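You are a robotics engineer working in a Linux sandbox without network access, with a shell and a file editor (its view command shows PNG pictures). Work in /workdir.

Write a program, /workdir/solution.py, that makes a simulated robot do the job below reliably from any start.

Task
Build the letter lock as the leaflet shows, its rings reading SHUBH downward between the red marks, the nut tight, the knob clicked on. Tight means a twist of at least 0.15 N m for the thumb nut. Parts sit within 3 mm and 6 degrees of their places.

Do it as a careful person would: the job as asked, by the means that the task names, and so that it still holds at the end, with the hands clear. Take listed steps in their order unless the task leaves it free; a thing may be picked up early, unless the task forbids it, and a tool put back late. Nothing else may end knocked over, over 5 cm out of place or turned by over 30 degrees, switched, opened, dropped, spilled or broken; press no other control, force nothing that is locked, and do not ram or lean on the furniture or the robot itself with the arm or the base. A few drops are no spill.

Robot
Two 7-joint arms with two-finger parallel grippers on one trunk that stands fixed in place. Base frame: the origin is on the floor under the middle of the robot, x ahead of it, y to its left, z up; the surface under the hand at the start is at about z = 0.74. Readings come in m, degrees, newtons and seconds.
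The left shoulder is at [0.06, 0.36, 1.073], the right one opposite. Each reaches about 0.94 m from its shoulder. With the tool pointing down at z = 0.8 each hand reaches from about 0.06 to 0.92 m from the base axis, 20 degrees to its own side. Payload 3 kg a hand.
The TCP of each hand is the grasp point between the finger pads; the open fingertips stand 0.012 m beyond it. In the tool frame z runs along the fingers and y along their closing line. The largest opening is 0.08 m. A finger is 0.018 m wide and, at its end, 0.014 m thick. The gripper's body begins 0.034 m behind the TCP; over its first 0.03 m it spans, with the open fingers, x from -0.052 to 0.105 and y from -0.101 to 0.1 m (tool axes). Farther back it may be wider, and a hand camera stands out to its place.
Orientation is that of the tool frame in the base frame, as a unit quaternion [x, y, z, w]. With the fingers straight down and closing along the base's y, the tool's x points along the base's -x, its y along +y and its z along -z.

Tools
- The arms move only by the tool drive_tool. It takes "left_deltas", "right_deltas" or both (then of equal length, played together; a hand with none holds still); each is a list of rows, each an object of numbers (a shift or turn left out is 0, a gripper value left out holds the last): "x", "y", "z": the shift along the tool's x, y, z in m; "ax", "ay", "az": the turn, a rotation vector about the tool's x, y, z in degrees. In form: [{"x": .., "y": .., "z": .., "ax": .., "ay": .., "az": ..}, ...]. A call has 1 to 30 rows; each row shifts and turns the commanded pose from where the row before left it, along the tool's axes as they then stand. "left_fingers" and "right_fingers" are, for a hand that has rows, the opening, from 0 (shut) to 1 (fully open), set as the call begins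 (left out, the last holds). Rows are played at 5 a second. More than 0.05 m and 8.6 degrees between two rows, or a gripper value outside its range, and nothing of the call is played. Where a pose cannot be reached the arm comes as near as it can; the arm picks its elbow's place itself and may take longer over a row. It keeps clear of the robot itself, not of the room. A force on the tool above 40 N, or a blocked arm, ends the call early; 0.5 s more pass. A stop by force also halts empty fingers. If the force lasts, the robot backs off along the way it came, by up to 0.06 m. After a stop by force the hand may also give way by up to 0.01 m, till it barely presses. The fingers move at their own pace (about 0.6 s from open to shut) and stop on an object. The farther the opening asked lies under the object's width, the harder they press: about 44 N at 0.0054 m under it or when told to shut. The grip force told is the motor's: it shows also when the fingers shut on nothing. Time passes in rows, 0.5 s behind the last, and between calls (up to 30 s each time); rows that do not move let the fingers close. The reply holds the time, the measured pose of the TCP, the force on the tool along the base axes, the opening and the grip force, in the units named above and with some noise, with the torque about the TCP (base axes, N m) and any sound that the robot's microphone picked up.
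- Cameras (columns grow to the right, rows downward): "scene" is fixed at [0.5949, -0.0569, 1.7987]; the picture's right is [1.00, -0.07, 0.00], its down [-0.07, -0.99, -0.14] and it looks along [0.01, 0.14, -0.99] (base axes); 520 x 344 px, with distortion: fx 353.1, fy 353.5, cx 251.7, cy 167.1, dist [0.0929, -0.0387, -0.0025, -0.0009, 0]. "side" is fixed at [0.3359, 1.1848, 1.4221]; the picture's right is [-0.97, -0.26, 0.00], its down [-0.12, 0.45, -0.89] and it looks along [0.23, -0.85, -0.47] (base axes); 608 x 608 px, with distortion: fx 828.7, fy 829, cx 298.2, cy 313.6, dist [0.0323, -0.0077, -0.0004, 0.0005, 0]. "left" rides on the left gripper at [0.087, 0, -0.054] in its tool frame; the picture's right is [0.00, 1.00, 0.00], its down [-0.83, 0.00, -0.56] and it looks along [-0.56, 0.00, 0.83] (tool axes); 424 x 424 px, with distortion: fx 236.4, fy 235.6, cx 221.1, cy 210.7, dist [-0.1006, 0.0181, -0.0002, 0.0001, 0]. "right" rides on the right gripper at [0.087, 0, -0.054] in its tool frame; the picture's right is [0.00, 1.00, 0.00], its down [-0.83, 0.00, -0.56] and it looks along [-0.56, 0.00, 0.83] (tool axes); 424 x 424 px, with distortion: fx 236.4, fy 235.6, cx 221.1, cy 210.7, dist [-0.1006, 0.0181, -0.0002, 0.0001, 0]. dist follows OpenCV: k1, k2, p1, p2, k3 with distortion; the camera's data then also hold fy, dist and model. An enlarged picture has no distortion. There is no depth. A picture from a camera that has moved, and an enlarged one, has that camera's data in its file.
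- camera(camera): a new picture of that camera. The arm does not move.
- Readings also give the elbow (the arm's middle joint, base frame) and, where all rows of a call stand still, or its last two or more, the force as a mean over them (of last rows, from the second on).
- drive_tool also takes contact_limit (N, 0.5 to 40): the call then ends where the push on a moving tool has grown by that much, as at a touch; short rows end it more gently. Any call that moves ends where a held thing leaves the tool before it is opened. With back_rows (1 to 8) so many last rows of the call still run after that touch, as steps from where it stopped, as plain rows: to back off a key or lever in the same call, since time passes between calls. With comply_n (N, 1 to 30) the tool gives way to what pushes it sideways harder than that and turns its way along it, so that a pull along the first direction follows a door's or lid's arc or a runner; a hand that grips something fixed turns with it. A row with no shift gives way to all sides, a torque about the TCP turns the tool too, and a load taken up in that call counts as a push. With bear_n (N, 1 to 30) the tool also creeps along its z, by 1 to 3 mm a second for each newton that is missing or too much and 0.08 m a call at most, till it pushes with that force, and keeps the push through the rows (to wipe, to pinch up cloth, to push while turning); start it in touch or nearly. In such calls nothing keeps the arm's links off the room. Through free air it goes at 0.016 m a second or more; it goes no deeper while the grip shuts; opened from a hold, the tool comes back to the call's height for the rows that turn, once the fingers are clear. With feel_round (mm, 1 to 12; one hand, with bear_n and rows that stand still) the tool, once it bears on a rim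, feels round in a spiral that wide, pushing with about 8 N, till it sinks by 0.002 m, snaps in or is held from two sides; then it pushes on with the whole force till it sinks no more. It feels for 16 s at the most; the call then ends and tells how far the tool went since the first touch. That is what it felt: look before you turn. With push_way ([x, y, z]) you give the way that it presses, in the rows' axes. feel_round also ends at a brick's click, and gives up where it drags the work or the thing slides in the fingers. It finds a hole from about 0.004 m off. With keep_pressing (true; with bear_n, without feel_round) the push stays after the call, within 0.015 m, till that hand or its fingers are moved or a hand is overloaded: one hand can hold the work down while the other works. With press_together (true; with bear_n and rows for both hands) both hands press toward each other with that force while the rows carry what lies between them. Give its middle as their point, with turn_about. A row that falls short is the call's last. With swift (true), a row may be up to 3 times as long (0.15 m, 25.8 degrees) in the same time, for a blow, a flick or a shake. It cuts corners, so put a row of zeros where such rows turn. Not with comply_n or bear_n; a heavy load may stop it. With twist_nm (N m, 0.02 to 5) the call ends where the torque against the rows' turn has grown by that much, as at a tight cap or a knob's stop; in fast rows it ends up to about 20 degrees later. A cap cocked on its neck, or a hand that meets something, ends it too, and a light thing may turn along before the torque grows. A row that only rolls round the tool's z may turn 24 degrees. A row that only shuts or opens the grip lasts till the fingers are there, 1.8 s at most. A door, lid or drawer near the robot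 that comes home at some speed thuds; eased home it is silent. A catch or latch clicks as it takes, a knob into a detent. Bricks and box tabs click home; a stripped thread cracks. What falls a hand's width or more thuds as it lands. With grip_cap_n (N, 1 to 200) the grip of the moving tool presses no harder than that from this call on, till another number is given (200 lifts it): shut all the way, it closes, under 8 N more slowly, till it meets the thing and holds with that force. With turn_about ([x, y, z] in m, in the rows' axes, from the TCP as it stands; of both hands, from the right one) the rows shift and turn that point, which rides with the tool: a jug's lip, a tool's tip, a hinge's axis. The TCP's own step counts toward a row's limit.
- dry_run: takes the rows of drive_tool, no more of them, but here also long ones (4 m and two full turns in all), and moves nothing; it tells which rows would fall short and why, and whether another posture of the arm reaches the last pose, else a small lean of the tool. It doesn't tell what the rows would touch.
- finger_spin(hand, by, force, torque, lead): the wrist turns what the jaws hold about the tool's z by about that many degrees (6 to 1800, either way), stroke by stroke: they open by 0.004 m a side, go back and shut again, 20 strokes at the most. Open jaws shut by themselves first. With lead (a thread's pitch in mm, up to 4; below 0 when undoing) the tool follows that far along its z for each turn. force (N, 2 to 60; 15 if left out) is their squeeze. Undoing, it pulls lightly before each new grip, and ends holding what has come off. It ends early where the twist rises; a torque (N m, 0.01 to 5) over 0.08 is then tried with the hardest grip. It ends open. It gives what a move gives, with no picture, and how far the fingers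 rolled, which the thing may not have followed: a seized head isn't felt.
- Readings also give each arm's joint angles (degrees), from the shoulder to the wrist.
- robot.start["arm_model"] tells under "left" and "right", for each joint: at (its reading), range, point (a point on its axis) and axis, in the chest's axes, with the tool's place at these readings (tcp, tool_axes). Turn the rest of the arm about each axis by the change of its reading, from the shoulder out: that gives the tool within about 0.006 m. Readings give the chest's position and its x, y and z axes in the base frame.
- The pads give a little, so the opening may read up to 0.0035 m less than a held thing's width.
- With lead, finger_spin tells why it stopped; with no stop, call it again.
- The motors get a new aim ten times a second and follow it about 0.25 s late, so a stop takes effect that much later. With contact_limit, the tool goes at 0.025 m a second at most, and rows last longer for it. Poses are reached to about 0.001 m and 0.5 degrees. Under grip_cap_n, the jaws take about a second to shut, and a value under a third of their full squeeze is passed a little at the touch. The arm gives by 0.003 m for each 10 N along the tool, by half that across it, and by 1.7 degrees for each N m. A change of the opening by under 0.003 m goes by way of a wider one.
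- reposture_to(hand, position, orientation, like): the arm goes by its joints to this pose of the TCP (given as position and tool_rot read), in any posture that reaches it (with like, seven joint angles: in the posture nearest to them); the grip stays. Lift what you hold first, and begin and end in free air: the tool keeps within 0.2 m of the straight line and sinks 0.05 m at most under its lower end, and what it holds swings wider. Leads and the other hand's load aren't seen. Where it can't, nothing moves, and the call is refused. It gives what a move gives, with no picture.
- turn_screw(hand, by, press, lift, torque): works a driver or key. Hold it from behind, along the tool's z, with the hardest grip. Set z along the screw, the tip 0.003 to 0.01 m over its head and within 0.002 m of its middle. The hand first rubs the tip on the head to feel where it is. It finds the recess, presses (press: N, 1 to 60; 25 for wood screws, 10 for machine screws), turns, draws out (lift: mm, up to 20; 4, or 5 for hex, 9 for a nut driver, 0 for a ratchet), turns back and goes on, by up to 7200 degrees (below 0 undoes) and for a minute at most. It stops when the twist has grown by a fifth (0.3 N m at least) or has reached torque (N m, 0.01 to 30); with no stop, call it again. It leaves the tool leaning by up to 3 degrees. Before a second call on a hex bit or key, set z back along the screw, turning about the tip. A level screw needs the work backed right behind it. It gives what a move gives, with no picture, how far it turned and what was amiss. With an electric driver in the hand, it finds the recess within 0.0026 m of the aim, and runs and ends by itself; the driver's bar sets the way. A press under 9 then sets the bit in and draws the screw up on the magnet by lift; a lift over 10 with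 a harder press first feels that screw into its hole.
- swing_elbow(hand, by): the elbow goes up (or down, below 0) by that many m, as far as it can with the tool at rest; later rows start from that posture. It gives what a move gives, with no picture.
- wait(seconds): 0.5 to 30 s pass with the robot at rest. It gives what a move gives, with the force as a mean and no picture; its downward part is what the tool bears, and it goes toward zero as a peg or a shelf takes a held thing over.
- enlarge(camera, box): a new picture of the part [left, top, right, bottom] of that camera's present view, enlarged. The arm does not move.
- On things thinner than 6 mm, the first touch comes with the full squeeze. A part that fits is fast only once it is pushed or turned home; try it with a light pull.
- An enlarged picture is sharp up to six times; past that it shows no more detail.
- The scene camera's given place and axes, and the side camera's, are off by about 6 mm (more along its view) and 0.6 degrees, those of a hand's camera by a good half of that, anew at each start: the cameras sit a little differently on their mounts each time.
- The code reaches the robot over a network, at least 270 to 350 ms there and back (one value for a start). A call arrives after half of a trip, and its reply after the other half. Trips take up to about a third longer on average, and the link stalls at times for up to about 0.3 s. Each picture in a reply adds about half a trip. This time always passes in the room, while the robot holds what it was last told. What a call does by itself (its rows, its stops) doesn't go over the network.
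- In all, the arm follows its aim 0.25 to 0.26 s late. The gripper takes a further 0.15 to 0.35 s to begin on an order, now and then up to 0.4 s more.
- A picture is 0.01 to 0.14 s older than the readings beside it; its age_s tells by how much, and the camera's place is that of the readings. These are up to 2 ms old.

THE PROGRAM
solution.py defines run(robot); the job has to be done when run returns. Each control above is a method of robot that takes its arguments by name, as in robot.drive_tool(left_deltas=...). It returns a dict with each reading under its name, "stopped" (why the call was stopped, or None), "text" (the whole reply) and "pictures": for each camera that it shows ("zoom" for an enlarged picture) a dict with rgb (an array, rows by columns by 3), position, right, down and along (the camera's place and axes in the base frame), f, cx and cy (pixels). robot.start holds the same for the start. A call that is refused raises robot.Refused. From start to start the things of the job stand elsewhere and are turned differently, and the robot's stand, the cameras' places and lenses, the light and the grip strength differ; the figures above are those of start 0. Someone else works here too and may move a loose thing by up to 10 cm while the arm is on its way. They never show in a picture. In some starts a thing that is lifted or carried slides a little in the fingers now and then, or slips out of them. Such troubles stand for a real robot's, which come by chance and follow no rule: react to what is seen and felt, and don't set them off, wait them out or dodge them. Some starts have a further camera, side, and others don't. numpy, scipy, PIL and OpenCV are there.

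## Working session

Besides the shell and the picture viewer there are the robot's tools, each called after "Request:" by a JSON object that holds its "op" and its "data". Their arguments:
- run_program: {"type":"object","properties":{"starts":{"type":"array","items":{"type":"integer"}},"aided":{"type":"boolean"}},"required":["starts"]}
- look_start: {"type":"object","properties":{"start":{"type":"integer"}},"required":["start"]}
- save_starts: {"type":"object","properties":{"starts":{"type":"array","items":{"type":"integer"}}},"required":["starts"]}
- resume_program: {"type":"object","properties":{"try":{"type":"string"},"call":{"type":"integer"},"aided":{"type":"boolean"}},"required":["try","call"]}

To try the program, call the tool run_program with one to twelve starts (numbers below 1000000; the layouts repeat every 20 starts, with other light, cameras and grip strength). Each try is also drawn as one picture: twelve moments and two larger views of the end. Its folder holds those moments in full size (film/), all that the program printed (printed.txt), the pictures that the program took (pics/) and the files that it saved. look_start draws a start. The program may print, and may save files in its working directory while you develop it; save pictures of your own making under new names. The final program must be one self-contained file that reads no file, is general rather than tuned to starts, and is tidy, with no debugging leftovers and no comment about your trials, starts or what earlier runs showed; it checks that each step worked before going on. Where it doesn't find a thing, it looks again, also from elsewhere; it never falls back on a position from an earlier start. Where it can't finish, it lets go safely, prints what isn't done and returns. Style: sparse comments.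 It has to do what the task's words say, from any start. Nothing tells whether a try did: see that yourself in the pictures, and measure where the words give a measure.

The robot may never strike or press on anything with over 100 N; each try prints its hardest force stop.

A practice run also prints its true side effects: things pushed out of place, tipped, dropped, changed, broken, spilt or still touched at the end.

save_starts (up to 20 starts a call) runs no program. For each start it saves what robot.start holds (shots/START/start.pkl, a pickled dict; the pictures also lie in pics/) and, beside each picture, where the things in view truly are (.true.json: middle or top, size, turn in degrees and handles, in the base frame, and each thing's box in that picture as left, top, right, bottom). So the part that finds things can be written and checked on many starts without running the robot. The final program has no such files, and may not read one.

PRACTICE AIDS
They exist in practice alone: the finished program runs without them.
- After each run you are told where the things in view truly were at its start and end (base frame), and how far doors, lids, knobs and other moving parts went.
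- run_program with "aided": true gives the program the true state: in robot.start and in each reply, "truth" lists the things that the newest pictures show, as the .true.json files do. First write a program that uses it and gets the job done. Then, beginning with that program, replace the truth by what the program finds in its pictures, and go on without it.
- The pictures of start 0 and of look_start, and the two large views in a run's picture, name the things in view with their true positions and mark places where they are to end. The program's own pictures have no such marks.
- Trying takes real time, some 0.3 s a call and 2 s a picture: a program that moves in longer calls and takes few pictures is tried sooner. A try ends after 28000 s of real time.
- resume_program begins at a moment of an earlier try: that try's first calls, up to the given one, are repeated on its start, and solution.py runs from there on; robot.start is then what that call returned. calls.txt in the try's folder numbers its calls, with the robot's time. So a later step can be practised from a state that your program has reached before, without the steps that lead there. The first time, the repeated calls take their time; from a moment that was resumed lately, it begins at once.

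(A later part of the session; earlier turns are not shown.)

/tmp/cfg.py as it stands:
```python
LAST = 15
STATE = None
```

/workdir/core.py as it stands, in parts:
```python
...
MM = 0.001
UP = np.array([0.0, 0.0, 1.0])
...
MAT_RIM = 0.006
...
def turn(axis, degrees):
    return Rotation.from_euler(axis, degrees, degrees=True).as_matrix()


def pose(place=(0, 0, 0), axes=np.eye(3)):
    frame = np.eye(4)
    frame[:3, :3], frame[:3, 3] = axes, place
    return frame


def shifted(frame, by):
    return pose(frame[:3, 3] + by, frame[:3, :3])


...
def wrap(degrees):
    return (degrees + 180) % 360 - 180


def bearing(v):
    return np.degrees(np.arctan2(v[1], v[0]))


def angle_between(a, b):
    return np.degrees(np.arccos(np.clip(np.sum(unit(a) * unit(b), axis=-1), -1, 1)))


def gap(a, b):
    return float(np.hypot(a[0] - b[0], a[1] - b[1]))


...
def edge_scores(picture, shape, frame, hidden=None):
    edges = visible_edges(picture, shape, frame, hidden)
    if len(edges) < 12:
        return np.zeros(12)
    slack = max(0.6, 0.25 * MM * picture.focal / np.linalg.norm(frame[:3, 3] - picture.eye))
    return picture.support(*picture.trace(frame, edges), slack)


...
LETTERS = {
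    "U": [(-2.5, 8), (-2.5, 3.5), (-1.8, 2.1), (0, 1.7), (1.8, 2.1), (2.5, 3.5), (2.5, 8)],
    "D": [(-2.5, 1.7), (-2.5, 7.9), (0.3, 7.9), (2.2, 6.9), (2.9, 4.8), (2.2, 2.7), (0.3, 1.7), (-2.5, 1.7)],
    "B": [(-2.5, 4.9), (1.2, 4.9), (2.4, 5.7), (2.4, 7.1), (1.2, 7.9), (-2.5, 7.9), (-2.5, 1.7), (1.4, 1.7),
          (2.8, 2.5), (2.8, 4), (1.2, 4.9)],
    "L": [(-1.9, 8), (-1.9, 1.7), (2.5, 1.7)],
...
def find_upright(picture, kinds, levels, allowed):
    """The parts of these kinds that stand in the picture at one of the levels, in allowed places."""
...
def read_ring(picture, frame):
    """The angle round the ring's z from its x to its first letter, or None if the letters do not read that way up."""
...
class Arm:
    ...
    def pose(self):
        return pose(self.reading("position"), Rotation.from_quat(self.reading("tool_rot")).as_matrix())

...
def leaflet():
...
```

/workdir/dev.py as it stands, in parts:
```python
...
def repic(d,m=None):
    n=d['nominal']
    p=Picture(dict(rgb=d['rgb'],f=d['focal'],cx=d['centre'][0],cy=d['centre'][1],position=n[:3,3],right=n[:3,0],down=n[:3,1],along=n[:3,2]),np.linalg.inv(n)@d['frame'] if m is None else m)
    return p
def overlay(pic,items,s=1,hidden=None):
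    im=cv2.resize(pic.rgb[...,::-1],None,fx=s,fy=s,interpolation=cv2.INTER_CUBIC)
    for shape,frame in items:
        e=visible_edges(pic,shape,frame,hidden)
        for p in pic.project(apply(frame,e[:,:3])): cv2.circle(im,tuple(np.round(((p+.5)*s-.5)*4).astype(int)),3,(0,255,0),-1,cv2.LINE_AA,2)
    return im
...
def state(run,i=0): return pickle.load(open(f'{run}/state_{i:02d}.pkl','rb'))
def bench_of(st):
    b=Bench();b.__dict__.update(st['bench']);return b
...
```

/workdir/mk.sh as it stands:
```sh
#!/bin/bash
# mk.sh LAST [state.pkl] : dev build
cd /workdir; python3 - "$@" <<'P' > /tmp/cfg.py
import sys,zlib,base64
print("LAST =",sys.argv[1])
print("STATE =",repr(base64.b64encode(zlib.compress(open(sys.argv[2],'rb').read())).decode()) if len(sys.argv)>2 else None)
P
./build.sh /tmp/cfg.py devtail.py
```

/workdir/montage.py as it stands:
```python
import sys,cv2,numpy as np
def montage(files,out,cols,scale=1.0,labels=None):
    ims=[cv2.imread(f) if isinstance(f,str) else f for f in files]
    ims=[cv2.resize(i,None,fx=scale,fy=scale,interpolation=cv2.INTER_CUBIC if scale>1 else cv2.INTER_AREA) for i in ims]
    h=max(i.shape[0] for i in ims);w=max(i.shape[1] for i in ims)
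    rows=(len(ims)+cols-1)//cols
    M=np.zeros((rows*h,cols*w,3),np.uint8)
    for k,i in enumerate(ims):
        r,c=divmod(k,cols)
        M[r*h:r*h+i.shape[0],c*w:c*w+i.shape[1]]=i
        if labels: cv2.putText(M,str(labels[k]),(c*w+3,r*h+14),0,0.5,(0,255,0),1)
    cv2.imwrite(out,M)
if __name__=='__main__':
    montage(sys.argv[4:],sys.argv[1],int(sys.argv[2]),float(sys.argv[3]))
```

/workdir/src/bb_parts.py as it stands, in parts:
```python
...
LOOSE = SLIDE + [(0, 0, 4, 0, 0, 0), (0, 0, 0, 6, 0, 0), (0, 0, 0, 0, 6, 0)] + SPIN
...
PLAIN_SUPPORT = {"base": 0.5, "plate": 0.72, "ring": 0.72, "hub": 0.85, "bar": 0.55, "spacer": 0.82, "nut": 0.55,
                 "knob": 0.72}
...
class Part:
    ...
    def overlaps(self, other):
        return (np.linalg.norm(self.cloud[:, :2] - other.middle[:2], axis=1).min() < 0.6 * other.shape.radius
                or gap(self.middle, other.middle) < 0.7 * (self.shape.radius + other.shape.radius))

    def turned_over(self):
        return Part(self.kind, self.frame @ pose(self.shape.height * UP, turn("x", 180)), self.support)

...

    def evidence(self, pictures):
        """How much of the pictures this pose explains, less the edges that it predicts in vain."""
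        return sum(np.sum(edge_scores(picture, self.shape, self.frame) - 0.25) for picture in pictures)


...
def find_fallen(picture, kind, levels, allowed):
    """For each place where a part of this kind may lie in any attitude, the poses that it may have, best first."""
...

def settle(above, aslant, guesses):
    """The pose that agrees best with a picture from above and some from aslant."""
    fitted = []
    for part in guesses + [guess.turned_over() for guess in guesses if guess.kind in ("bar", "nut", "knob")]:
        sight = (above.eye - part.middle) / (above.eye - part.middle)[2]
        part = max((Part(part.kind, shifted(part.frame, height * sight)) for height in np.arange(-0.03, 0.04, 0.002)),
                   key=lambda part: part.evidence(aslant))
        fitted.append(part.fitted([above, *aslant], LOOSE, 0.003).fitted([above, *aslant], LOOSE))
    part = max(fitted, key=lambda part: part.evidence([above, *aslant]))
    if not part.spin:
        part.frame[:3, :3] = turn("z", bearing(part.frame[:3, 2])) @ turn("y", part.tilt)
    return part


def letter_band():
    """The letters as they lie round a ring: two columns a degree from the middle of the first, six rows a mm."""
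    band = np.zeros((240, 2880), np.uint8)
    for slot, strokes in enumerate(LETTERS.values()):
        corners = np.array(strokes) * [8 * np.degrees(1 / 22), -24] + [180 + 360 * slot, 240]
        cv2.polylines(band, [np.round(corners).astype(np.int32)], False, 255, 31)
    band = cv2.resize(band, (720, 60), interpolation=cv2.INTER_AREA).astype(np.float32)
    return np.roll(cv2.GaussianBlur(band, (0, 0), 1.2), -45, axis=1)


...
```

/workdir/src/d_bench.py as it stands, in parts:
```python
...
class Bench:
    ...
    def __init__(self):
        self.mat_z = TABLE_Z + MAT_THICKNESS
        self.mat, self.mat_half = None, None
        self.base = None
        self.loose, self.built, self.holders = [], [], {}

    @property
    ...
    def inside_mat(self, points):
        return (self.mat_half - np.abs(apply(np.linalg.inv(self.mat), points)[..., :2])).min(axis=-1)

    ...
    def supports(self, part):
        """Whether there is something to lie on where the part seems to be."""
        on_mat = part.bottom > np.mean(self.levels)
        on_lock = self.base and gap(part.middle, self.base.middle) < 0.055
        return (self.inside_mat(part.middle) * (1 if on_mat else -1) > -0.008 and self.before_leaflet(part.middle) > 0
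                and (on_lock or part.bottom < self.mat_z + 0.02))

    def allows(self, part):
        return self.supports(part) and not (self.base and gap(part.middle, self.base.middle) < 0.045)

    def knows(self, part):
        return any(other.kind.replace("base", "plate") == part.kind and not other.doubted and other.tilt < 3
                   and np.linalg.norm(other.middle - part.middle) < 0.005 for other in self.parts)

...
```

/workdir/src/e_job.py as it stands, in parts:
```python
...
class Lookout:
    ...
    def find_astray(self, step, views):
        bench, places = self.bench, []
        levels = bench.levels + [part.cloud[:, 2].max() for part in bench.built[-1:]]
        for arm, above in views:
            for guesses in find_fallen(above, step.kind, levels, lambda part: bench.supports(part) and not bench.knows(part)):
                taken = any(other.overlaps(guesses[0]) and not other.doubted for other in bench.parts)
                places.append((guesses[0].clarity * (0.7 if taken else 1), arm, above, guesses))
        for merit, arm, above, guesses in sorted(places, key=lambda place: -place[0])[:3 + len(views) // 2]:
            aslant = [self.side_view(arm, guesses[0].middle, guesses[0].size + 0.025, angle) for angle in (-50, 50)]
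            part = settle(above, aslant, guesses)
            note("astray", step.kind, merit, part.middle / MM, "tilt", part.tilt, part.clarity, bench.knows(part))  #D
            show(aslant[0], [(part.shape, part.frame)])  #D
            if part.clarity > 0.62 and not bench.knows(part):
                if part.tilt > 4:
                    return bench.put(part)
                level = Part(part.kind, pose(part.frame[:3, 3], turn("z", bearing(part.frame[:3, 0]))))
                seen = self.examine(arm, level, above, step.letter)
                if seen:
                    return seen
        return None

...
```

```bash
cd /workdir && cat dev.py && cat droptail.py && sed -n '/__main__/,$p' exp_fallen.py | head -50; ls runs/013_start*/drop_*.pkl | wc -l
```

```text
from core import *
import pickle,time,sys,glob
from montage import montage
np.set_printoptions(precision=2,suppress=True,linewidth=200)
def repic(d,m=None):
    n=d['nominal']
    p=Picture(dict(rgb=d['rgb'],f=d['focal'],cx=d['centre'][0],cy=d['centre'][1],position=n[:3,3],right=n[:3,0],down=n[:3,1],along=n[:3,2]),np.linalg.inv(n)@d['frame'] if m is None else m)
    return p
def overlay(pic,items,s=1,hidden=None):
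    im=cv2.resize(pic.rgb[...,::-1],None,fx=s,fy=s,interpolation=cv2.INTER_CUBIC)
    for shape,frame in items:
        e=visible_edges(pic,shape,frame,hidden)
        for p in pic.project(apply(frame,e[:,:3])): cv2.circle(im,tuple(np.round(((p+.5)*s-.5)*4).astype(int)),3,(0,255,0),-1,cv2.LINE_AA,2)
    return im
NAMES={'steel hub':'hub','letter ring':'ring','copper spacer':'spacer','shackle bar':'bar','end plate':'plate','thumb nut':'nut','bar knob':'knob','lock spindle':'base'}
import json,os,core
from PIL import Image
core.note=lambda *a:None
def loadpic(run,n,m=None):
    d=json.load(open(f'{run}/pics/{n:03d}_zoom.json'));d['rgb']=np.array(Image.open(f'{run}/pics/{n:03d}_zoom.png').convert('RGB'))
    return Picture(d,np.eye(4) if m is None else m)
def calls(run): return open(f'{run}/calls.txt').read().splitlines()
def zooms(run):
    ns=sorted(int(os.path.basename(f)[:3]) for f in glob.glob(f'{run}/pics/*_zoom.png'))
    sides=open(f'{run}/sides.txt').read().split() if os.path.exists(f'{run}/sides.txt') else ['left']*6+['right']*200
    return list(zip(ns,sides))
def state(run,i=0): return pickle.load(open(f'{run}/state_{i:02d}.pkl','rb'))
def bench_of(st):
    b=Bench();b.__dict__.update(st['bench']);return b
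def runpics(run):
    st=state(run);M=dict(left=st['arms'][0]['mounting'],right=st['arms'][1]['mounting'])
    return {n:(lambda n=n,s=s:loadpic(run,n,M[s])) for n,s in zooms(run)}
def dump(pic): return {k: v for k, v in pic.__dict__.items() if k not in ('gx', 'gy', 'grain')}
def run(robot):
    job, first = begin(robot)
    rng = np.random.default_rng(int(robot.start['left_position'][0]*1e4))
    try:
        job.prepare(); snapshot(job, 0); b = job.bench
        for n, (kind, lean, extra) in enumerate([('bar',0,0),('knob',15,0),('ring',40,0),('hub',40,0),('nut',0,0),('plate',0,0),('ring',0,80),('hub',0,80),('ring',0,110),('hub',0,110),('spacer',0,100),('ring',40,-1),('hub',40,-1)]):
            try:
                step = next(s for s in job.steps if s.kind == kind); part = job.locate(step)
                spots = b.free_spots(part); plan = None
                for spot in spots:
                    plan = job.plan(part, spot, (lean,), False)
                    if plan: break
                if not plan: note('noplan', kind); continue
                job.pick(plan); arm = plan.arm
                goal = plan.goal
                if extra < 0:
                    other = min((p for p in b.loose if p.kind == kind), key=lambda p: gap(p.middle, part.middle), default=b.base)
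                    goal = pose(other.frame[:3, 3] + np.r_[rng.normal(0, .012, 2), 0], part.frame[:3, :3])
                arm.travel(goal @ np.linalg.inv(arm.held.frame), b.floor)
                if extra > 0:
                    t = arm.aim @ pose(axes=turn('y', extra)); arm.move([arm.raised(t, b.mat_z + .1)], rest=2)
                drop = arm.pose @ arm.held.frame
                arm.set_fingers(arm.opening + .012); arm.held = None; heard = arm.reply.get('heard')
                if extra > 0: arm.move([arm.raised(arm.aim @ pose(axes=turn('y', -extra)), b.floor)])
                job.use(None); PX.wait(seconds=3)
                T = [t for t in PX.camera(camera='scene')['truth'] if NAMES.get(t['name']) == kind]
                T = [t for t in T if all(np.linalg.norm(np.array(t['centre']) - p.middle) > .004 for p in b.loose if p.kind == kind) and all(np.linalg.norm(np.array(t['centre']) - c) > .004 for c in DONE)]
                if not T: note('lost', kind); continue
                t = min(T, key=lambda t: gap(t['centre'], drop[:3, 3])); c = np.array(t['centre']); DONE.append(c)
                note('drop', kind, extra, drop[:3, 3] / MM, '->', c / MM, 'tilt', t['tilt'], 'yaw', t['yaw'], heard)
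                a, above = job.overview(c + np.r_[rng.normal(0, .03, 2), 0])
                pics = [above] + [job.side_view(a, c, part.size + .02, .19, r) for r in (-50, 50)]
                pickle.dump(dict(kind=kind, truth=t, pics=[dump(p) for p in pics], loose=[(p.kind, p.frame) for p in b.loose]), open(f'drop_{n:02d}.pkl', 'wb'))
                b.holders[n] = c + circle(part.size, 0.008, 20)
            except Trouble as e:
                note('TROUBLE', e); job.recover()
    except Exception as e:
        import traceback; note(traceback.format_exc()); print(repr(e))
DONE = []
if __name__=='__main__':
    from multiprocessing import Pool
    cv2.setNumThreads(1)
    fs=[f for f in sorted(glob.glob('runs/013_*/drop_*.pkl')) if (lambda d:d['truth']['tilt']>3 or (d['truth']['centre'][2]>.773 and d['kind']!='bar'))(pickle.load(open(f,'rb')))]
    ims=[]
    for f,txt,im in Pool(os.cpu_count()).imap(one,fs):
        print(f[14:16],f[-6:-4],txt); ims.append(im if im is not None else np.zeros((260,260,3),np.uint8))
    while len(ims)%6: ims.append(ims[0]*0)
    cv2.imwrite('v/m.png',np.vstack([np.hstack(ims[i:i+6]) for i in range(0,len(ims),6)]))
38
```

```bash
cd /workdir && cp -r src src_v14 && python3 - <<'E'
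import re
p='src/bb_parts.py'; s=open(p).read()
old=s[s.index('def settle('):s.index('def letter_band')]
new='''def settle(above, aslant, guesses, likelihood):
    """The likely pose that agrees best with a picture from above and some from aslant."""
    fitted = []
    for part in guesses + [guess.turned_over() for guess in guesses if guess.kind in ("bar", "nut", "knob")]:
        sight = (above.eye - part.middle) / (above.eye - part.middle)[2]
        part = max((Part(part.kind, shifted(part.frame, height * sight)) for height in np.arange(-0.03, 0.04, 0.002)),
                   key=lambda part: part.evidence(aslant) * likelihood(part))
        fitted.append(part.fitted([above, *aslant], LOOSE, 0.003).fitted([above, *aslant], LOOSE))
    part = max(fitted, key=lambda part: part.evidence([above, *aslant]) * likelihood(part))
    if not part.spin:
        part.frame[:3, :3] = turn("z", bearing(part.frame[:3, 2])) @ turn("y", part.tilt)
    return part


'''
s=s.replace(old,new); open(p,'w').write(s)
p='src/d_bench.py'; s=open(p).read()
s=s.replace('''        self.loose, self.built, self.holders = [], [], {}
''','''        self.loose, self.built, self.refuted, self.holders = [], [], [], {}
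''')
s=s.replace('''    def allows(self, part):''','''    def likelihood(self, part):
        """How plausible a pose is (0 to 1): not sunk into the ground, seldom above it, and not yet gripped in vain."""
        cloud = part.cloud
        height = (cloud[:, 2] - np.where(self.inside_mat(cloud) > MAT_RIM, *self.levels)).min()
        refuted = sum(np.linalg.norm(other.middle - part.middle) < 0.003
                      and angle_between(other.frame[:3, 2], part.frame[:3, 2]) < 20 for other in self.refuted)
        return np.interp(height / MM, [-4, -2, 2, 4], [0.2, 1, 1, 0.9]) * 0.88 ** refuted

    def allows(self, part):''')
open(p,'w').write(s)
p='src/e_job.py'; s=open(p).read()
s=s.replace("settle(above, aslant, guesses)","settle(above, aslant, guesses, bench.likelihood)")
open(p,'w').write(s)
E
./mk.sh 15; cat > t_fallen.py <<'E'
from dev import *
def one(f):
    d=pickle.load(open(f,'rb')); run=os.path.dirname(f); st=state(run); b=bench_of(st)
    b.holders={}; b.base=Part(*st['base'][0]); b.loose=[Part(k,fr,0.8) for k,fr in d['loose']]
    pics=[repic(p) for p in d['pics']]; t=d['truth']; c=np.array(t['centre']); kind=d['kind']; t0=time.time()
    P=[]
    for g in find_fallen(pics[0],kind,b.levels,lambda p:b.supports(p) and not b.knows(p)):
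        taken=any(o.overlaps(g[0]) and not o.doubted for o in b.parts)
        P.append((g[0].clarity*(0.7 if taken else 1),g))
    P.sort(key=lambda p:-p[0]); t1=time.time()
    near=[i for i,p in enumerate(P) if gap(p[1][0].middle,c)<0.014]
    if not near: return f,f"{kind} tilt {t['tilt']} MISSED of {len(P)}",overlay(pics[1],[])
    part=settle(pics[0],pics[1:],P[near[0]][1],b.likelihood)
    return f,f"{kind} z {c[2]*1e3:.0f} tilt {t['tilt']} rank {near[0]} merit {P[near[0]][0]:.2f} -> tilt {part.tilt:.0f} err {((part.middle-c)/MM).round(1)} clar {part.clarity:.2f} lik {b.likelihood(part):.2f} t {t1-t0:.0f}+{time.time()-t1:.0f}",overlay(pics[1],[(part.shape,part.frame)])
if __name__=='__main__':
    from multiprocessing import Pool
    cv2.setNumThreads(1); ims=[]
    for f,txt,im in Pool(2).imap(one,sorted(glob.glob(sys.argv[1] if len(sys.argv)>1 else 'runs/013_*/drop_*.pkl'))):
        print(f[14:16],f[-6:-4],txt,flush=True); ims.append(cv2.resize(im,(200,200),interpolation=cv2.INTER_AREA))
    montage(ims,'v/m.png',8)
E
OMP_NUM_THREADS=1 timeout 570 python3 t_fallen.py
```

```text
1611 solution.py
10 00 bar z 765 tilt 90 rank 3 merit 0.65 -> tilt 90 err [-0.8  0.6 -0.2] clar 1.04 lik 1.00 t 28+3
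10 01 knob z 771 tilt 0 rank 0 merit 1.10 -> tilt 0 err [ 0.2  0.6 -0.3] clar 1.02 lik 1.00 t 8+3
10 02 ring z 763 tilt 0 rank 0 merit 1.30 -> tilt 0 err [-0.3  0.4  1. ] clar 1.14 lik 1.00 t 11+2
10 03 hub z 764 tilt 0 rank 0 merit 1.00 -> tilt 0 err [-0.6  0.6  0.6] clar 1.03 lik 1.00 t 9+2
10 04 nut z 772 tilt 120 rank 0 merit 1.10 -> tilt 119 err [0.2 0.3 0.4] clar 0.84 lik 1.00 t 8+4
10 05 plate z 762 tilt 0 rank 0 merit 1.29 -> tilt 0 err [-0.4  0.3  0.1] clar 1.01 lik 1.00 t 1+0
10 06 ring z 780 tilt 90 rank 1 merit 0.76 -> tilt 90 err [-0.3 -0.2  0.3] clar 0.68 lik 1.00 t 14+1
10 07 hub z 764 tilt 0 rank 0 merit 1.01 -> tilt 0 err [-0.5  0.3  0.9] clar 1.05 lik 1.00 t 12+2
10 08 ring z 763 tilt 180 rank 0 merit 0.93 -> tilt 3 err [ 0.1 -0.  -0.4] clar 0.94 lik 1.00 t 11+2
10 09 hub z 769 tilt 120 rank 2 merit 0.65 -> tilt 120 err [-0.4  0.5  0.2] clar 0.72 lik 1.00 t 11+4
10 10 spacer z 762 tilt 0 rank 0 merit 1.17 -> tilt 0 err [-0.2  0.1 -0. ] clar 1.00 lik 1.00 t 6+3
10 11 ring z 771 tilt 24 rank 2 merit 0.58 -> tilt 23 err [0.5 0.1 0.7] clar 0.88 lik 1.00 t 17+3
11 00 bar z 806 tilt 0 rank 0 merit 1.00 -> tilt 0 err [0.4 0.4 1. ] clar 0.88 lik 1.00 t 31+0
11 02 ring z 763 tilt 0 rank 0 merit 0.98 -> tilt 0 err [0.2 0.3 1. ] clar 1.00 lik 1.00 t 12+2
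11 03 hub z 764 tilt 0 rank 0 merit 0.89 -> tilt 0 err [0.3 0.5 0.8] clar 1.00 lik 1.00 t 10+2
11 04 nut z 767 tilt 0 rank 0 merit 1.41 -> tilt 0 err [-0.3  0.7  0.4] clar 1.18 lik 1.00 t 8+4
11 06 ring z 780 tilt 90 rank 0 merit 1.01 -> tilt 91 err [0.2 0.2 0.6] clar 0.94 lik 1.00 t 11+1
11 07 hub z 764 tilt 180 rank 0 merit 0.91 -> tilt 180 err [ 0.2 -0.6  0.8] clar 0.82 lik 1.00 t 9+2
11 08 ring z 768 tilt 166 rank 1 merit 0.87 -> tilt 13 err [-0.1 -0.3 -0.3] clar 0.81 lik 1.00 t 11+2
11 10 spacer z 762 tilt 0 rank 0 merit 1.02 -> tilt 0 err [ 0.2  0.1 -0. ] clar 1.04 lik 1.00 t 5+2
11 11 ring z 774 tilt 0 rank 1 merit 0.68 -> tilt 1 err [-0.4  0.1  0.1] clar 1.04 lik 0.90 t 13+3
11 12 hub z 777 tilt 0 rank 3 merit 0.52 -> tilt 0 err [-0.2 -0.3  0.3] clar 0.83 lik 0.90 t 12+2
13 00 bar z 806 tilt 0 rank 0 merit 0.91 -> tilt 180 err [ -0.1   0.1 -11.3] clar 0.45 lik 0.20 t 32+1
13 02 ring z 763 tilt 0 rank 0 merit 0.83 -> tilt 0 err [-0.1  0.   0.6] clar 0.96 lik 1.00 t 12+2
13 03 hub z 764 tilt 0 rank 0 merit 0.83 -> tilt 0 err [-0.2  0.1  0.4] clar 0.88 lik 1.00 t 12+3
13 04 nut z 767 tilt 0 rank 0 merit 1.51 -> tilt 0 err [-0.6 -0.3  0.2] clar 1.17 lik 1.00 t 12+4
13 05 plate z 762 tilt 0 rank 0 merit 1.00 -> tilt 0 err [ 0.2  0.4 -0.2] clar 0.82 lik 1.00 t 2+0
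13 06 ring z 763 tilt 0 rank 0 merit 1.01 -> tilt 0 err [0.3 0.8 0.8] clar 0.92 lik 1.00 t 13+2
13 07 hub z 764 tilt 0 rank 0 merit 0.86 -> tilt 0 err [ 0.5 -0.4  0.2] clar 0.88 lik 1.00 t 11+3
13 08 ring z 763 tilt 0 rank 0 merit 0.93 -> tilt 0 err [-0.3  0.8  0.6] clar 0.99 lik 1.00 t 12+2
13 11 ring z 774 tilt 0 rank 1 merit 0.64 -> tilt 0 err [-0.3  0.5  0.1] clar 0.90 lik 0.90 t 12+2
14 01 knob z 767 tilt 90 rank 0 merit 0.76 -> tilt 91 err [ 0.5  0.  -0.1] clar 0.76 lik 1.00 t 7+3
14 03 hub z 764 tilt 0 rank 0 merit 0.85 -> tilt 0 err [0.2 0.1 0.9] clar 0.92 lik 1.00 t 10+2
14 04 nut z 767 tilt 0 rank 0 merit 1.44 -> tilt 0 err [ 0.1 -0.4  0.4] clar 1.07 lik 1.00 t 8+3
14 05 plate z 767 tilt 14 rank 0 merit 0.91 -> tilt 14 err [-0.1  0.2 -0.2] clar 0.75 lik 1.00 t 2+0
14 06 ring z 763 tilt 0 rank 0 merit 1.11 -> tilt 0 err [ 0.1 -0.6  0.9] clar 0.92 lik 1.00 t 10+2
14 07 hub z 764 tilt 0 rank 0 merit 0.94 -> tilt 0 err [0.4 0.  0.7] clar 0.90 lik 1.00 t 11+3
14 08 ring z 763 tilt 180 rank 0 merit 1.28 -> tilt 1 err [0.1 0.2 0.1] clar 0.88 lik 1.00 t 12+2
```

```bash
cd /workdir && cat > /tmp/t.py <<'E'
import sys; sys.path.insert(0,'/workdir')
from dev import *
f='runs/013_start13/drop_00.pkl'
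d=pickle.load(open(f,'rb')); run=os.path.dirname(f); st=state(run); b=bench_of(st)
b.holders={}; b.base=Part(*st['base'][0]); b.loose=[Part(k,fr,0.8) for k,fr in d['loose']]
pics=[repic(p) for p in d['pics']]; t=d['truth']; c=np.array(t['centre']); kind=d['kind']
print(c)
for g in find_fallen(pics[0],kind,b.levels,lambda p:b.supports(p) and not b.knows(p)):
    print(round(gap(g[0].middle,c)*1e3), [(round(p.tilt),round(p.clarity,2),(p.middle/MM).round()) for p in g[:3]])
up=find_upright(pics[0],['bar'],b.levels,b.allows)
print([(p.middle/MM,p.clarity) for p in up])
true=Part('bar',pose(c-.048*UP))
cv2.imwrite('v/m.png',np.hstack([cv2.resize(overlay(p,[(true.shape,true.frame)]),(450,450)) for p in pics]))
print([true.evidence([p]) for p in pics])
E
OMP_NUM_THREADS=1 python3 /tmp/t.py
```

```text
[0.53 0.01 0.81]
1 [(0, np.float64(0.91), array([528.,   8., 807.]))]
106 [(3, np.float64(0.69), array([564., 106., 809.]))]
155 [(4, np.float64(0.26), array([564., 158., 806.]))]
86 [(101, np.float64(0.4), array([614.,   7., 752.])), (79, np.float64(0.32), array([610.,   8., 780.])), (85, np.float64(0.31), array([610.,   7., 778.]))]
93 [(113, np.float64(0.4), array([619., -11., 781.])), (56, np.float64(0.3), array([618.,  -2., 789.])), (116, np.float64(0.26), array([621.,  -1., 779.]))]
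101 [(3, np.float64(0.3), array([626.,  29., 807.]))]
82 [(66, np.float64(0.29), array([609.,  -6., 778.])), (66, np.float64(0.27), array([609.,  -7., 779.])), (116, np.float64(0.26), array([608.,  -5., 780.]))]
98 [(110, np.float64(0.29), array([626.,  10., 779.])), (98, np.float64(0.28), array([630.,   6., 759.])), (116, np.float64(0.24), array([631.,  -1., 780.]))]
110 [(92, np.float64(0.36), array([636., -11., 768.])), (104, np.float64(0.36), array([631.,  -9., 786.])), (88, np.float64(0.31), array([641.,  -6., 747.]))]
83 [(4, np.float64(0.33), array([607.,  33., 807.]))]
[(array([528.47,   9.  , 811.18]), np.float64(0.859685050917751))]
[np.float64(-1.9872827114648468), np.float64(-2.337772999803662), np.float64(1.262943565038737)]
```

View /workdir/v/m.png

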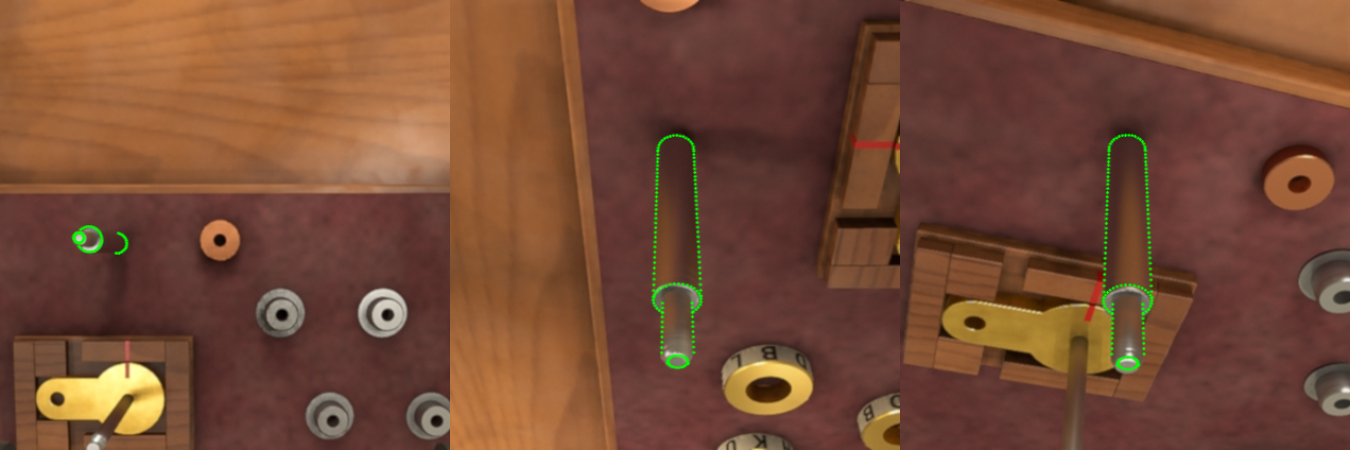

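```bash
cd /workdir && python3 - <<'E'
p='src/bb_parts.py'; s=open(p).read()
s=s.replace('''    def evidence(self, pictures):
        """How much of the pictures this pose explains, less the edges that it predicts in vain."""
        return sum(np.sum(edge_scores(picture, self.shape, self.frame) - 0.25) for picture in pictures)
''','''    def evidence(self, pictures, likelihood=1.0):
        """How much of the pictures this pose explains, less the edges that it predicts in vain."""
        scores = np.concatenate([edge_scores(picture, self.shape, self.frame) for picture in pictures])
        return np.sum(likelihood * scores - PLAIN_SUPPORT[self.kind] / 3)
''')
s=s.replace("part.evidence(aslant) * likelihood(part)","part.evidence(aslant, likelihood(part))")
s=s.replace("part.evidence([above, *aslant]) * likelihood(part)","part.evidence([above, *aslant], likelihood(part))")
open(p,'w').write(s)
p='src/d_bench.py'; s=open(p).read()
s=s.replace("[0.2, 1, 1, 0.9]) * 0.88 ** refuted","[0.4, 1, 1, 0.95]) * 0.92 ** refuted")
open(p,'w').write(s)
E
./mk.sh 15; OMP_NUM_THREADS=1 timeout 570 python3 t_fallen.py | awk '{ if ($3=="bar" || $3=="nut" || $3=="knob" || $7>3) print }'
```

```text
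1612 solution.py
10 00 bar z 765 tilt 90 rank 3 merit 0.65 -> tilt 90 err [-0.8  0.6 -0.2] clar 1.04 lik 1.00 t 25+3
10 01 knob z 771 tilt 0 rank 0 merit 1.10 -> tilt 0 err [ 0.2  0.6 -0.3] clar 1.02 lik 1.00 t 8+4
10 04 nut z 772 tilt 120 rank 0 merit 1.10 -> tilt 119 err [0.2 0.3 0.4] clar 0.84 lik 1.00 t 9+3
10 06 ring z 780 tilt 90 rank 1 merit 0.76 -> tilt 90 err [-0.3 -0.2  0.3] clar 0.68 lik 1.00 t 11+1
10 08 ring z 763 tilt 180 rank 0 merit 0.93 -> tilt 3 err [ 0.1 -0.  -0.4] clar 0.94 lik 1.00 t 11+2
10 09 hub z 769 tilt 120 rank 2 merit 0.65 -> tilt 120 err [-0.4  0.5  0.2] clar 0.72 lik 1.00 t 9+2
10 11 ring z 771 tilt 24 rank 2 merit 0.58 -> tilt 23 err [0.5 0.1 0.7] clar 0.88 lik 1.00 t 12+2
11 00 bar z 806 tilt 0 rank 0 merit 1.00 -> tilt 0 err [0.4 0.4 1. ] clar 0.88 lik 1.00 t 23+0
11 04 nut z 767 tilt 0 rank 0 merit 1.41 -> tilt 0 err [-0.3  0.7  0.4] clar 1.18 lik 1.00 t 8+3
11 06 ring z 780 tilt 90 rank 0 merit 1.01 -> tilt 91 err [0.2 0.2 0.6] clar 0.94 lik 1.00 t 13+1
11 07 hub z 764 tilt 180 rank 0 merit 0.91 -> tilt 180 err [ 0.2 -0.6  0.8] clar 0.82 lik 1.00 t 10+3
11 08 ring z 768 tilt 166 rank 1 merit 0.87 -> tilt 12 err [-0.1 -0.3 -0.5] clar 0.82 lik 1.00 t 12+2
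13 00 bar z 806 tilt 0 rank 0 merit 0.91 -> tilt 0 err [-0.   0.2  0.5] clar 0.46 lik 1.00 t 25+1
13 04 nut z 767 tilt 0 rank 0 merit 1.51 -> tilt 0 err [-0.6 -0.3  0.2] clar 1.17 lik 1.00 t 9+4
14 01 knob z 767 tilt 90 rank 0 merit 0.76 -> tilt 91 err [ 0.5  0.  -0.1] clar 0.76 lik 1.00 t 7+3
14 04 nut z 767 tilt 0 rank 0 merit 1.44 -> tilt 0 err [ 0.1 -0.4  0.4] clar 1.07 lik 1.00 t 8+3
14 05 plate z 767 tilt 14 rank 0 merit 0.91 -> tilt 14 err [-0.1  0.2 -0.2] clar 0.75 lik 1.00 t 2+0
14 08 ring z 763 tilt 180 rank 0 merit 1.28 -> tilt 1 err [0.1 0.2 0.1] clar 0.88 lik 1.00 t 10+2
```

```bash
cd /workdir && cat > stats.py <<'E'
import sys,re,collections
D=collections.defaultdict(list)
for r in sys.argv[1:]:
    kind=None
    for l in open(r+'/log.txt'):
        w=re.sub(r'\[[^\]]*\]','V',l).split()
        if len(w)<3: continue
        if w[2]=='==': kind=w[5]
        try:
            if w[2] in('hold','tip') or (w[2]=='seated' and float(w[4])>.4): D[w[2],kind].append(float(w[4]))
            if w[2]=='examine': D[w[2],kind].append(float(w[5]))
            if w[2]=='pick': D[w[2],kind].append(float(w[8]))
            if w[2]=='read': D['read','ring'].append(float(w[3]))
            if w[2]=='letter': D['letter','ring'].append(-abs(float(w[3])))
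            if w[2]=='base': D['base','all'].append(float(w[5])); D['base','tip'].append(float(w[6]))
        except Exception as e: pass
for a in ('base','examine','pick','hold','tip','seated','read','letter'):
    print(a,' | '.join(f"{k[1]} "+' '.join(f'{x:.2f}'.replace('0.','.',1) for x in sorted(v)[:3])+f' ~{sorted(v)[len(v)//2]:.2f}' for k,v in D.items() if k[0]==a))
E
python3 stats.py runs/014_*; grep -h 'examine bar\|seated' runs/014_start10/log.txt | tail -8; for r in runs/012_* runs/013_*; do grep -h 'examine bar' $r/log.txt | head -2; done
```

```text
base all .61 .62 .63 ~0.64 | tip .59 .59 .61 ~0.61
examine hub 1.10 1.10 1.10 ~1.12 | ring 1.05 1.05 1.06 ~1.11 | spacer .98 1.03 1.04 ~1.10 | bar 1.06 1.16 1.16 ~1.21 | plate .93 .96 1.01 ~1.03 | nut .95 .97 .98 ~1.00 | knob 1.03 1.04 1.06 ~1.07
pick hub 1.09 1.10 1.11 ~1.13 | ring .04 .76 .82 ~1.04 | spacer .83 1.09 1.09 ~1.12 | bar .58 .77 .96 ~0.99 | plate .74 .80 .98 ~1.00 | nut .77 .83 .84 ~0.90 | knob 1.06 1.08 1.13 ~1.15
hold hub .71 .73 .74 ~0.88 | ring .38 .49 .57 ~0.96 | spacer .75 .89 .90 ~0.91 | bar .56 .57 .60 ~0.61 | plate .49 .75 .84 ~0.84 | nut .59 .68 .70 ~0.70 | knob .30 .83 .85 ~0.89
tip hub .61 .63 .65 ~0.84 | ring .62 .70 .71 ~0.86 | spacer .54 .61 .65 ~0.65 | nut .58 .59 .61 ~0.61 | knob .41 .41 .44 ~0.50
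seated hub .83 .84 .85 ~0.89 | ring .80 .83 .83 ~0.89 | spacer .79 .79 .81 ~0.83 | bar 1.00 1.04 1.13 ~1.18 | plate .98 1.00 1.00 ~1.04 | nut .91 .99 .99 ~1.00 | knob 1.06 1.10 1.13 ~1.13
read ring .91 .91 .91 ~0.94
letter ring -3.28 -3.21 -2.36 ~-0.28
 361  857.5 seated [ 0.5 -1.3  0.1] 0.88
 392  927.6 seated [0.3 0.4 0.7] 0.87
 433 1023.6 seated [0.  2.2 0.1] 0.84
 438 1040.4 examine bar [ 733.9 -102.1  763.8] 1.16 tilt 0.00
 463 1092.2 seated [0.6 1.5 1.3] 1.18
 516 1201.8 seated [-1.2  2.   0.1] 1.04
 551 1486.9 seated [1.7 0.3 0.6] 0.99
 582 1556.2 seated [1.1 0.3 0.3] 1.13
 426 1013.3 examine bar [ 734.4 -101.4  763.4] 0.70
 446 1062.0 examine bar [784.4 -51.8 763.7] 0.59
 451 1095.8 examine bar [ 784.1 -202.3  763.3] 0.60
 449 1054.2 examine bar [ 784.3 -152.   763.6] 0.60
 446 1054.7 examine bar [ 733.6 -152.5  763.6] 0.53
 442 1049.1 examine bar [ 733.9 -151.7  763.6] 0.66
  58  156.3 examine bar [ 733.9 -102.   763.6] 0.62
  61  153.3 examine bar [ 734.  -201.5  763.5] 0.61
  63  169.9 examine bar [ 733.6 -151.2  763.9] 0.51
  61  154.3 examine bar [ 783.8 -152.2  763.8] 0.46
  91  245.4 examine bar [ 783.6 -152.3  763.9] 0.48
```

```bash
cd /workdir && for s in 0 8 2 10 19 3; do echo "--- $s $(grep -h ' base ' runs/014_start$s/log.txt | cut -c12-) | $(grep -h ' letter \|== step . ring' runs/014_start$s/log.txt | awk '{ if ($3=="letter") printf "%s ", $4; else printf "| %s: ", $7}')"; done; sed -n '/step 5 ring/,/step 6/p' runs/014_start0/log.txt | grep -v steer | cut -c1-130
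```

```text
--- 0  base [629.5 113.1 764. ] -89.92 0.61 0.59 | | H: 0.46 | B: 0.73 | U: 0.15 | H: -0.07 | S: 0.49 
--- 8  base [728.9 112.8 763.3] -89.99 0.64 0.59 | | H: 0.53 | B: 0.36 | U: -2.26 | H: 2.30 | S: -0.53 
--- 2  base [629.1  63.4 763.9] -89.97 0.69 0.61 | | H: 0.20 | B: -0.02 | U: -3.21 0.01 | H: -0.07 | S: 0.28 
--- 10  base [628.5  63.3 763.3] -90.06 0.62 0.64 | | H: 0.38 | B: -0.06 | U: -0.28 | H: 0.48 | S: -0.01 
--- 19  base [728.4 -86.6 763.9] -90.03 0.63 0.62 | | H: -0.06 | B: -0.12 | U: -0.24 | H: 0.20 | S: -1.03 
--- 3  base [628.5  13.5 764. ] -89.69 0.67 0.61 | | H: -3.28 2.36 | B: -0.26 | U: -0.50 | H: -0.04 | S: -0.82 
 223  535.3 == step 5 ring U call 223
 229  550.8 read 0.96 0.32
 229  550.8 examine ring [ 575.8 -192.9  757.6] 1.15 tilt 0.00
 233  558.6 pick ring right -7.69 40 [ 0.4  0.3 -0.7] 0.83 cost 4.95
 238  569.1 grip 43.30 43.7 [ 0.2 -1.4  0.2]
 242  576.3 hold [0.9 0.9 0. ] 0.71 43.30 TRUE fwd 0.9 side -0.1 up -0.2 tilt 0
 242  576.3 tip [1.8 0.  0. ] 0.82
   [250 drive_tool] stopped in row 11 (right hand): the force on the tool changed by as much as was asked; the commanded pose now 
 250  595.8 lower [ 0.5 -0.6  0.2] [0.2 0.4 0.3]
 256  610.4 seated [ 0.1 -0.2 -0.5] 0.80
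 256  610.4 read 0.95 0.23
 256  610.4 letter 0.15
 256  610.4 == step 6 hub call 256
```

View /workdir/runs/014_start0/film.png

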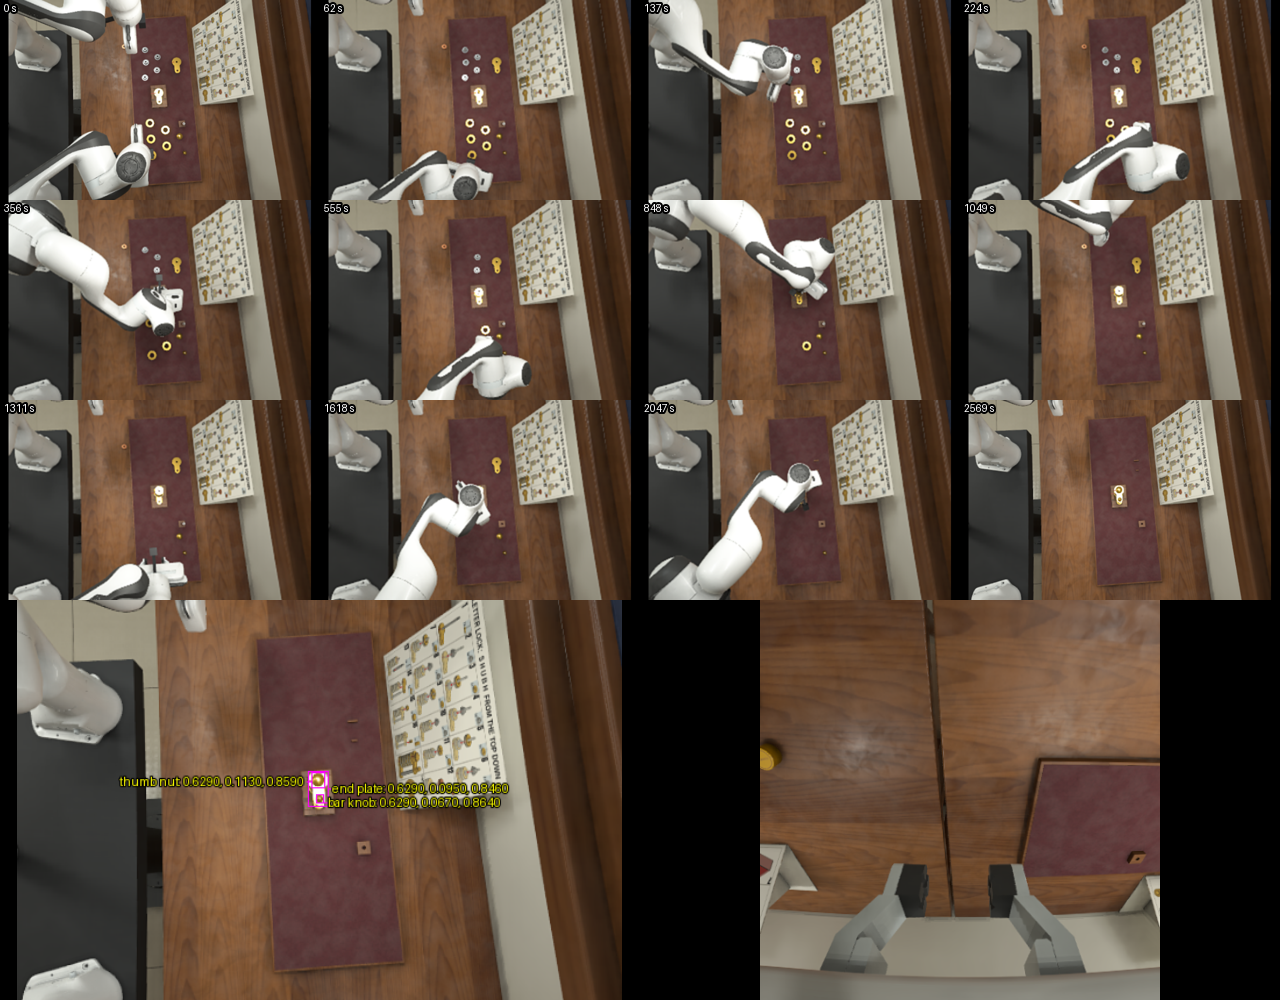

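```bash
cd /workdir && cat > t_drift.py <<'E'
from dev import *
import re
for run in sys.argv[1:]:
    print(run); steps=leaflet(); L=open(run+'/log.txt').read().splitlines()
    for i in range(2,16):
        if not os.path.exists(f'{run}/state_{i:02d}.pkl'): break
        st=state(run,i); base=st['base'][0][1]
        f=f"{run}/fit_{st['n']:04d}.pkl"
        if not os.path.exists(f): continue
        pic=repic(pickle.load(open(f,'rb'))[0]); out=[]
        for s in steps[:i]:
            if s.letter:
                seat=Part('ring',base@s.seat); a=read_ring(pic,seat.frame)
                out.append('  -  ' if a is None else f"{wrap(a+45*list(LETTERS).index(s.letter)):5.1f}")
        print(f'  after {str(steps[i-1]):7s}',' '.join(out))
E
OMP_NUM_THREADS=1 python3 t_drift.py runs/014_start0 runs/014_start2 runs/014_start8
```

```text
runs/014_start0
  after ring H   -0.7
  after hub       -  
  after ring B    -     -  
  after hub       -     -  
  after ring U    0.2   1.2   0.7
  after hub       -     -     -  
  after ring H    -     -     -    -0.7
  after hub       -     -     -     -  
  after ring S    -     -     -    -1.5   -  
  after spacer    -     -     -     -     -  
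  after bar       -     -     2.4  -2.6   -  
  after plate     -     -     -    -1.4   -  
  after nut       -     -     -     -     -  
  after knob      -     -     -     -     -  
runs/014_start2
  after ring H    1.9
  after hub       2.9
  after ring B    2.3   -  
  after hub       -     -  
  after ring U    -     -     1.7
  after hub       -     -     -  
  after ring H    -     -     0.6   -  
  after hub       -     -     -    -0.7
  after ring S    -     -    -0.1   -     -  
  after spacer    -     -     -     -     0.5
  after bar       -     -     1.1  -1.9   -  
  after plate     -     -     2.1   -     0.6
  after nut       -     -     -     -     -  
  after knob      -     -     -     -     -  
runs/014_start8
  after ring H    1.1
  after hub       1.7
  after ring B    2.5   1.0
  after hub       -     1.5
  after ring U    1.5   -    -3.5
  after hub       -     -    -2.9
  after ring H    -     2.2  -4.3   1.7
  after hub       -     -     -     1.0
  after ring S    -     -     -     3.8   -  
  after spacer    -     -     -     -     -  
  after bar       1.7  -0.8  -4.3   3.2   1.7
  after plate     2.6   -    -2.4   3.6   1.6
  after nut       -     -     -     -     -  
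  after knob      -     -     -     -     -  
```

```bash
cd /workdir && python3 -c "
import pickle
d=pickle.load(open('runs/013_start10/drop_02.pkl','rb')); print(d['truth'])"
```

```text
{'name': 'letter ring', 'centre': [0.549, -0.062, 0.763], 'size': [0.044, 0.044, 0.01], 'yaw': 122.0, 'tilt': 0, 'foot_top_z': [0.758, 0.768]}
```

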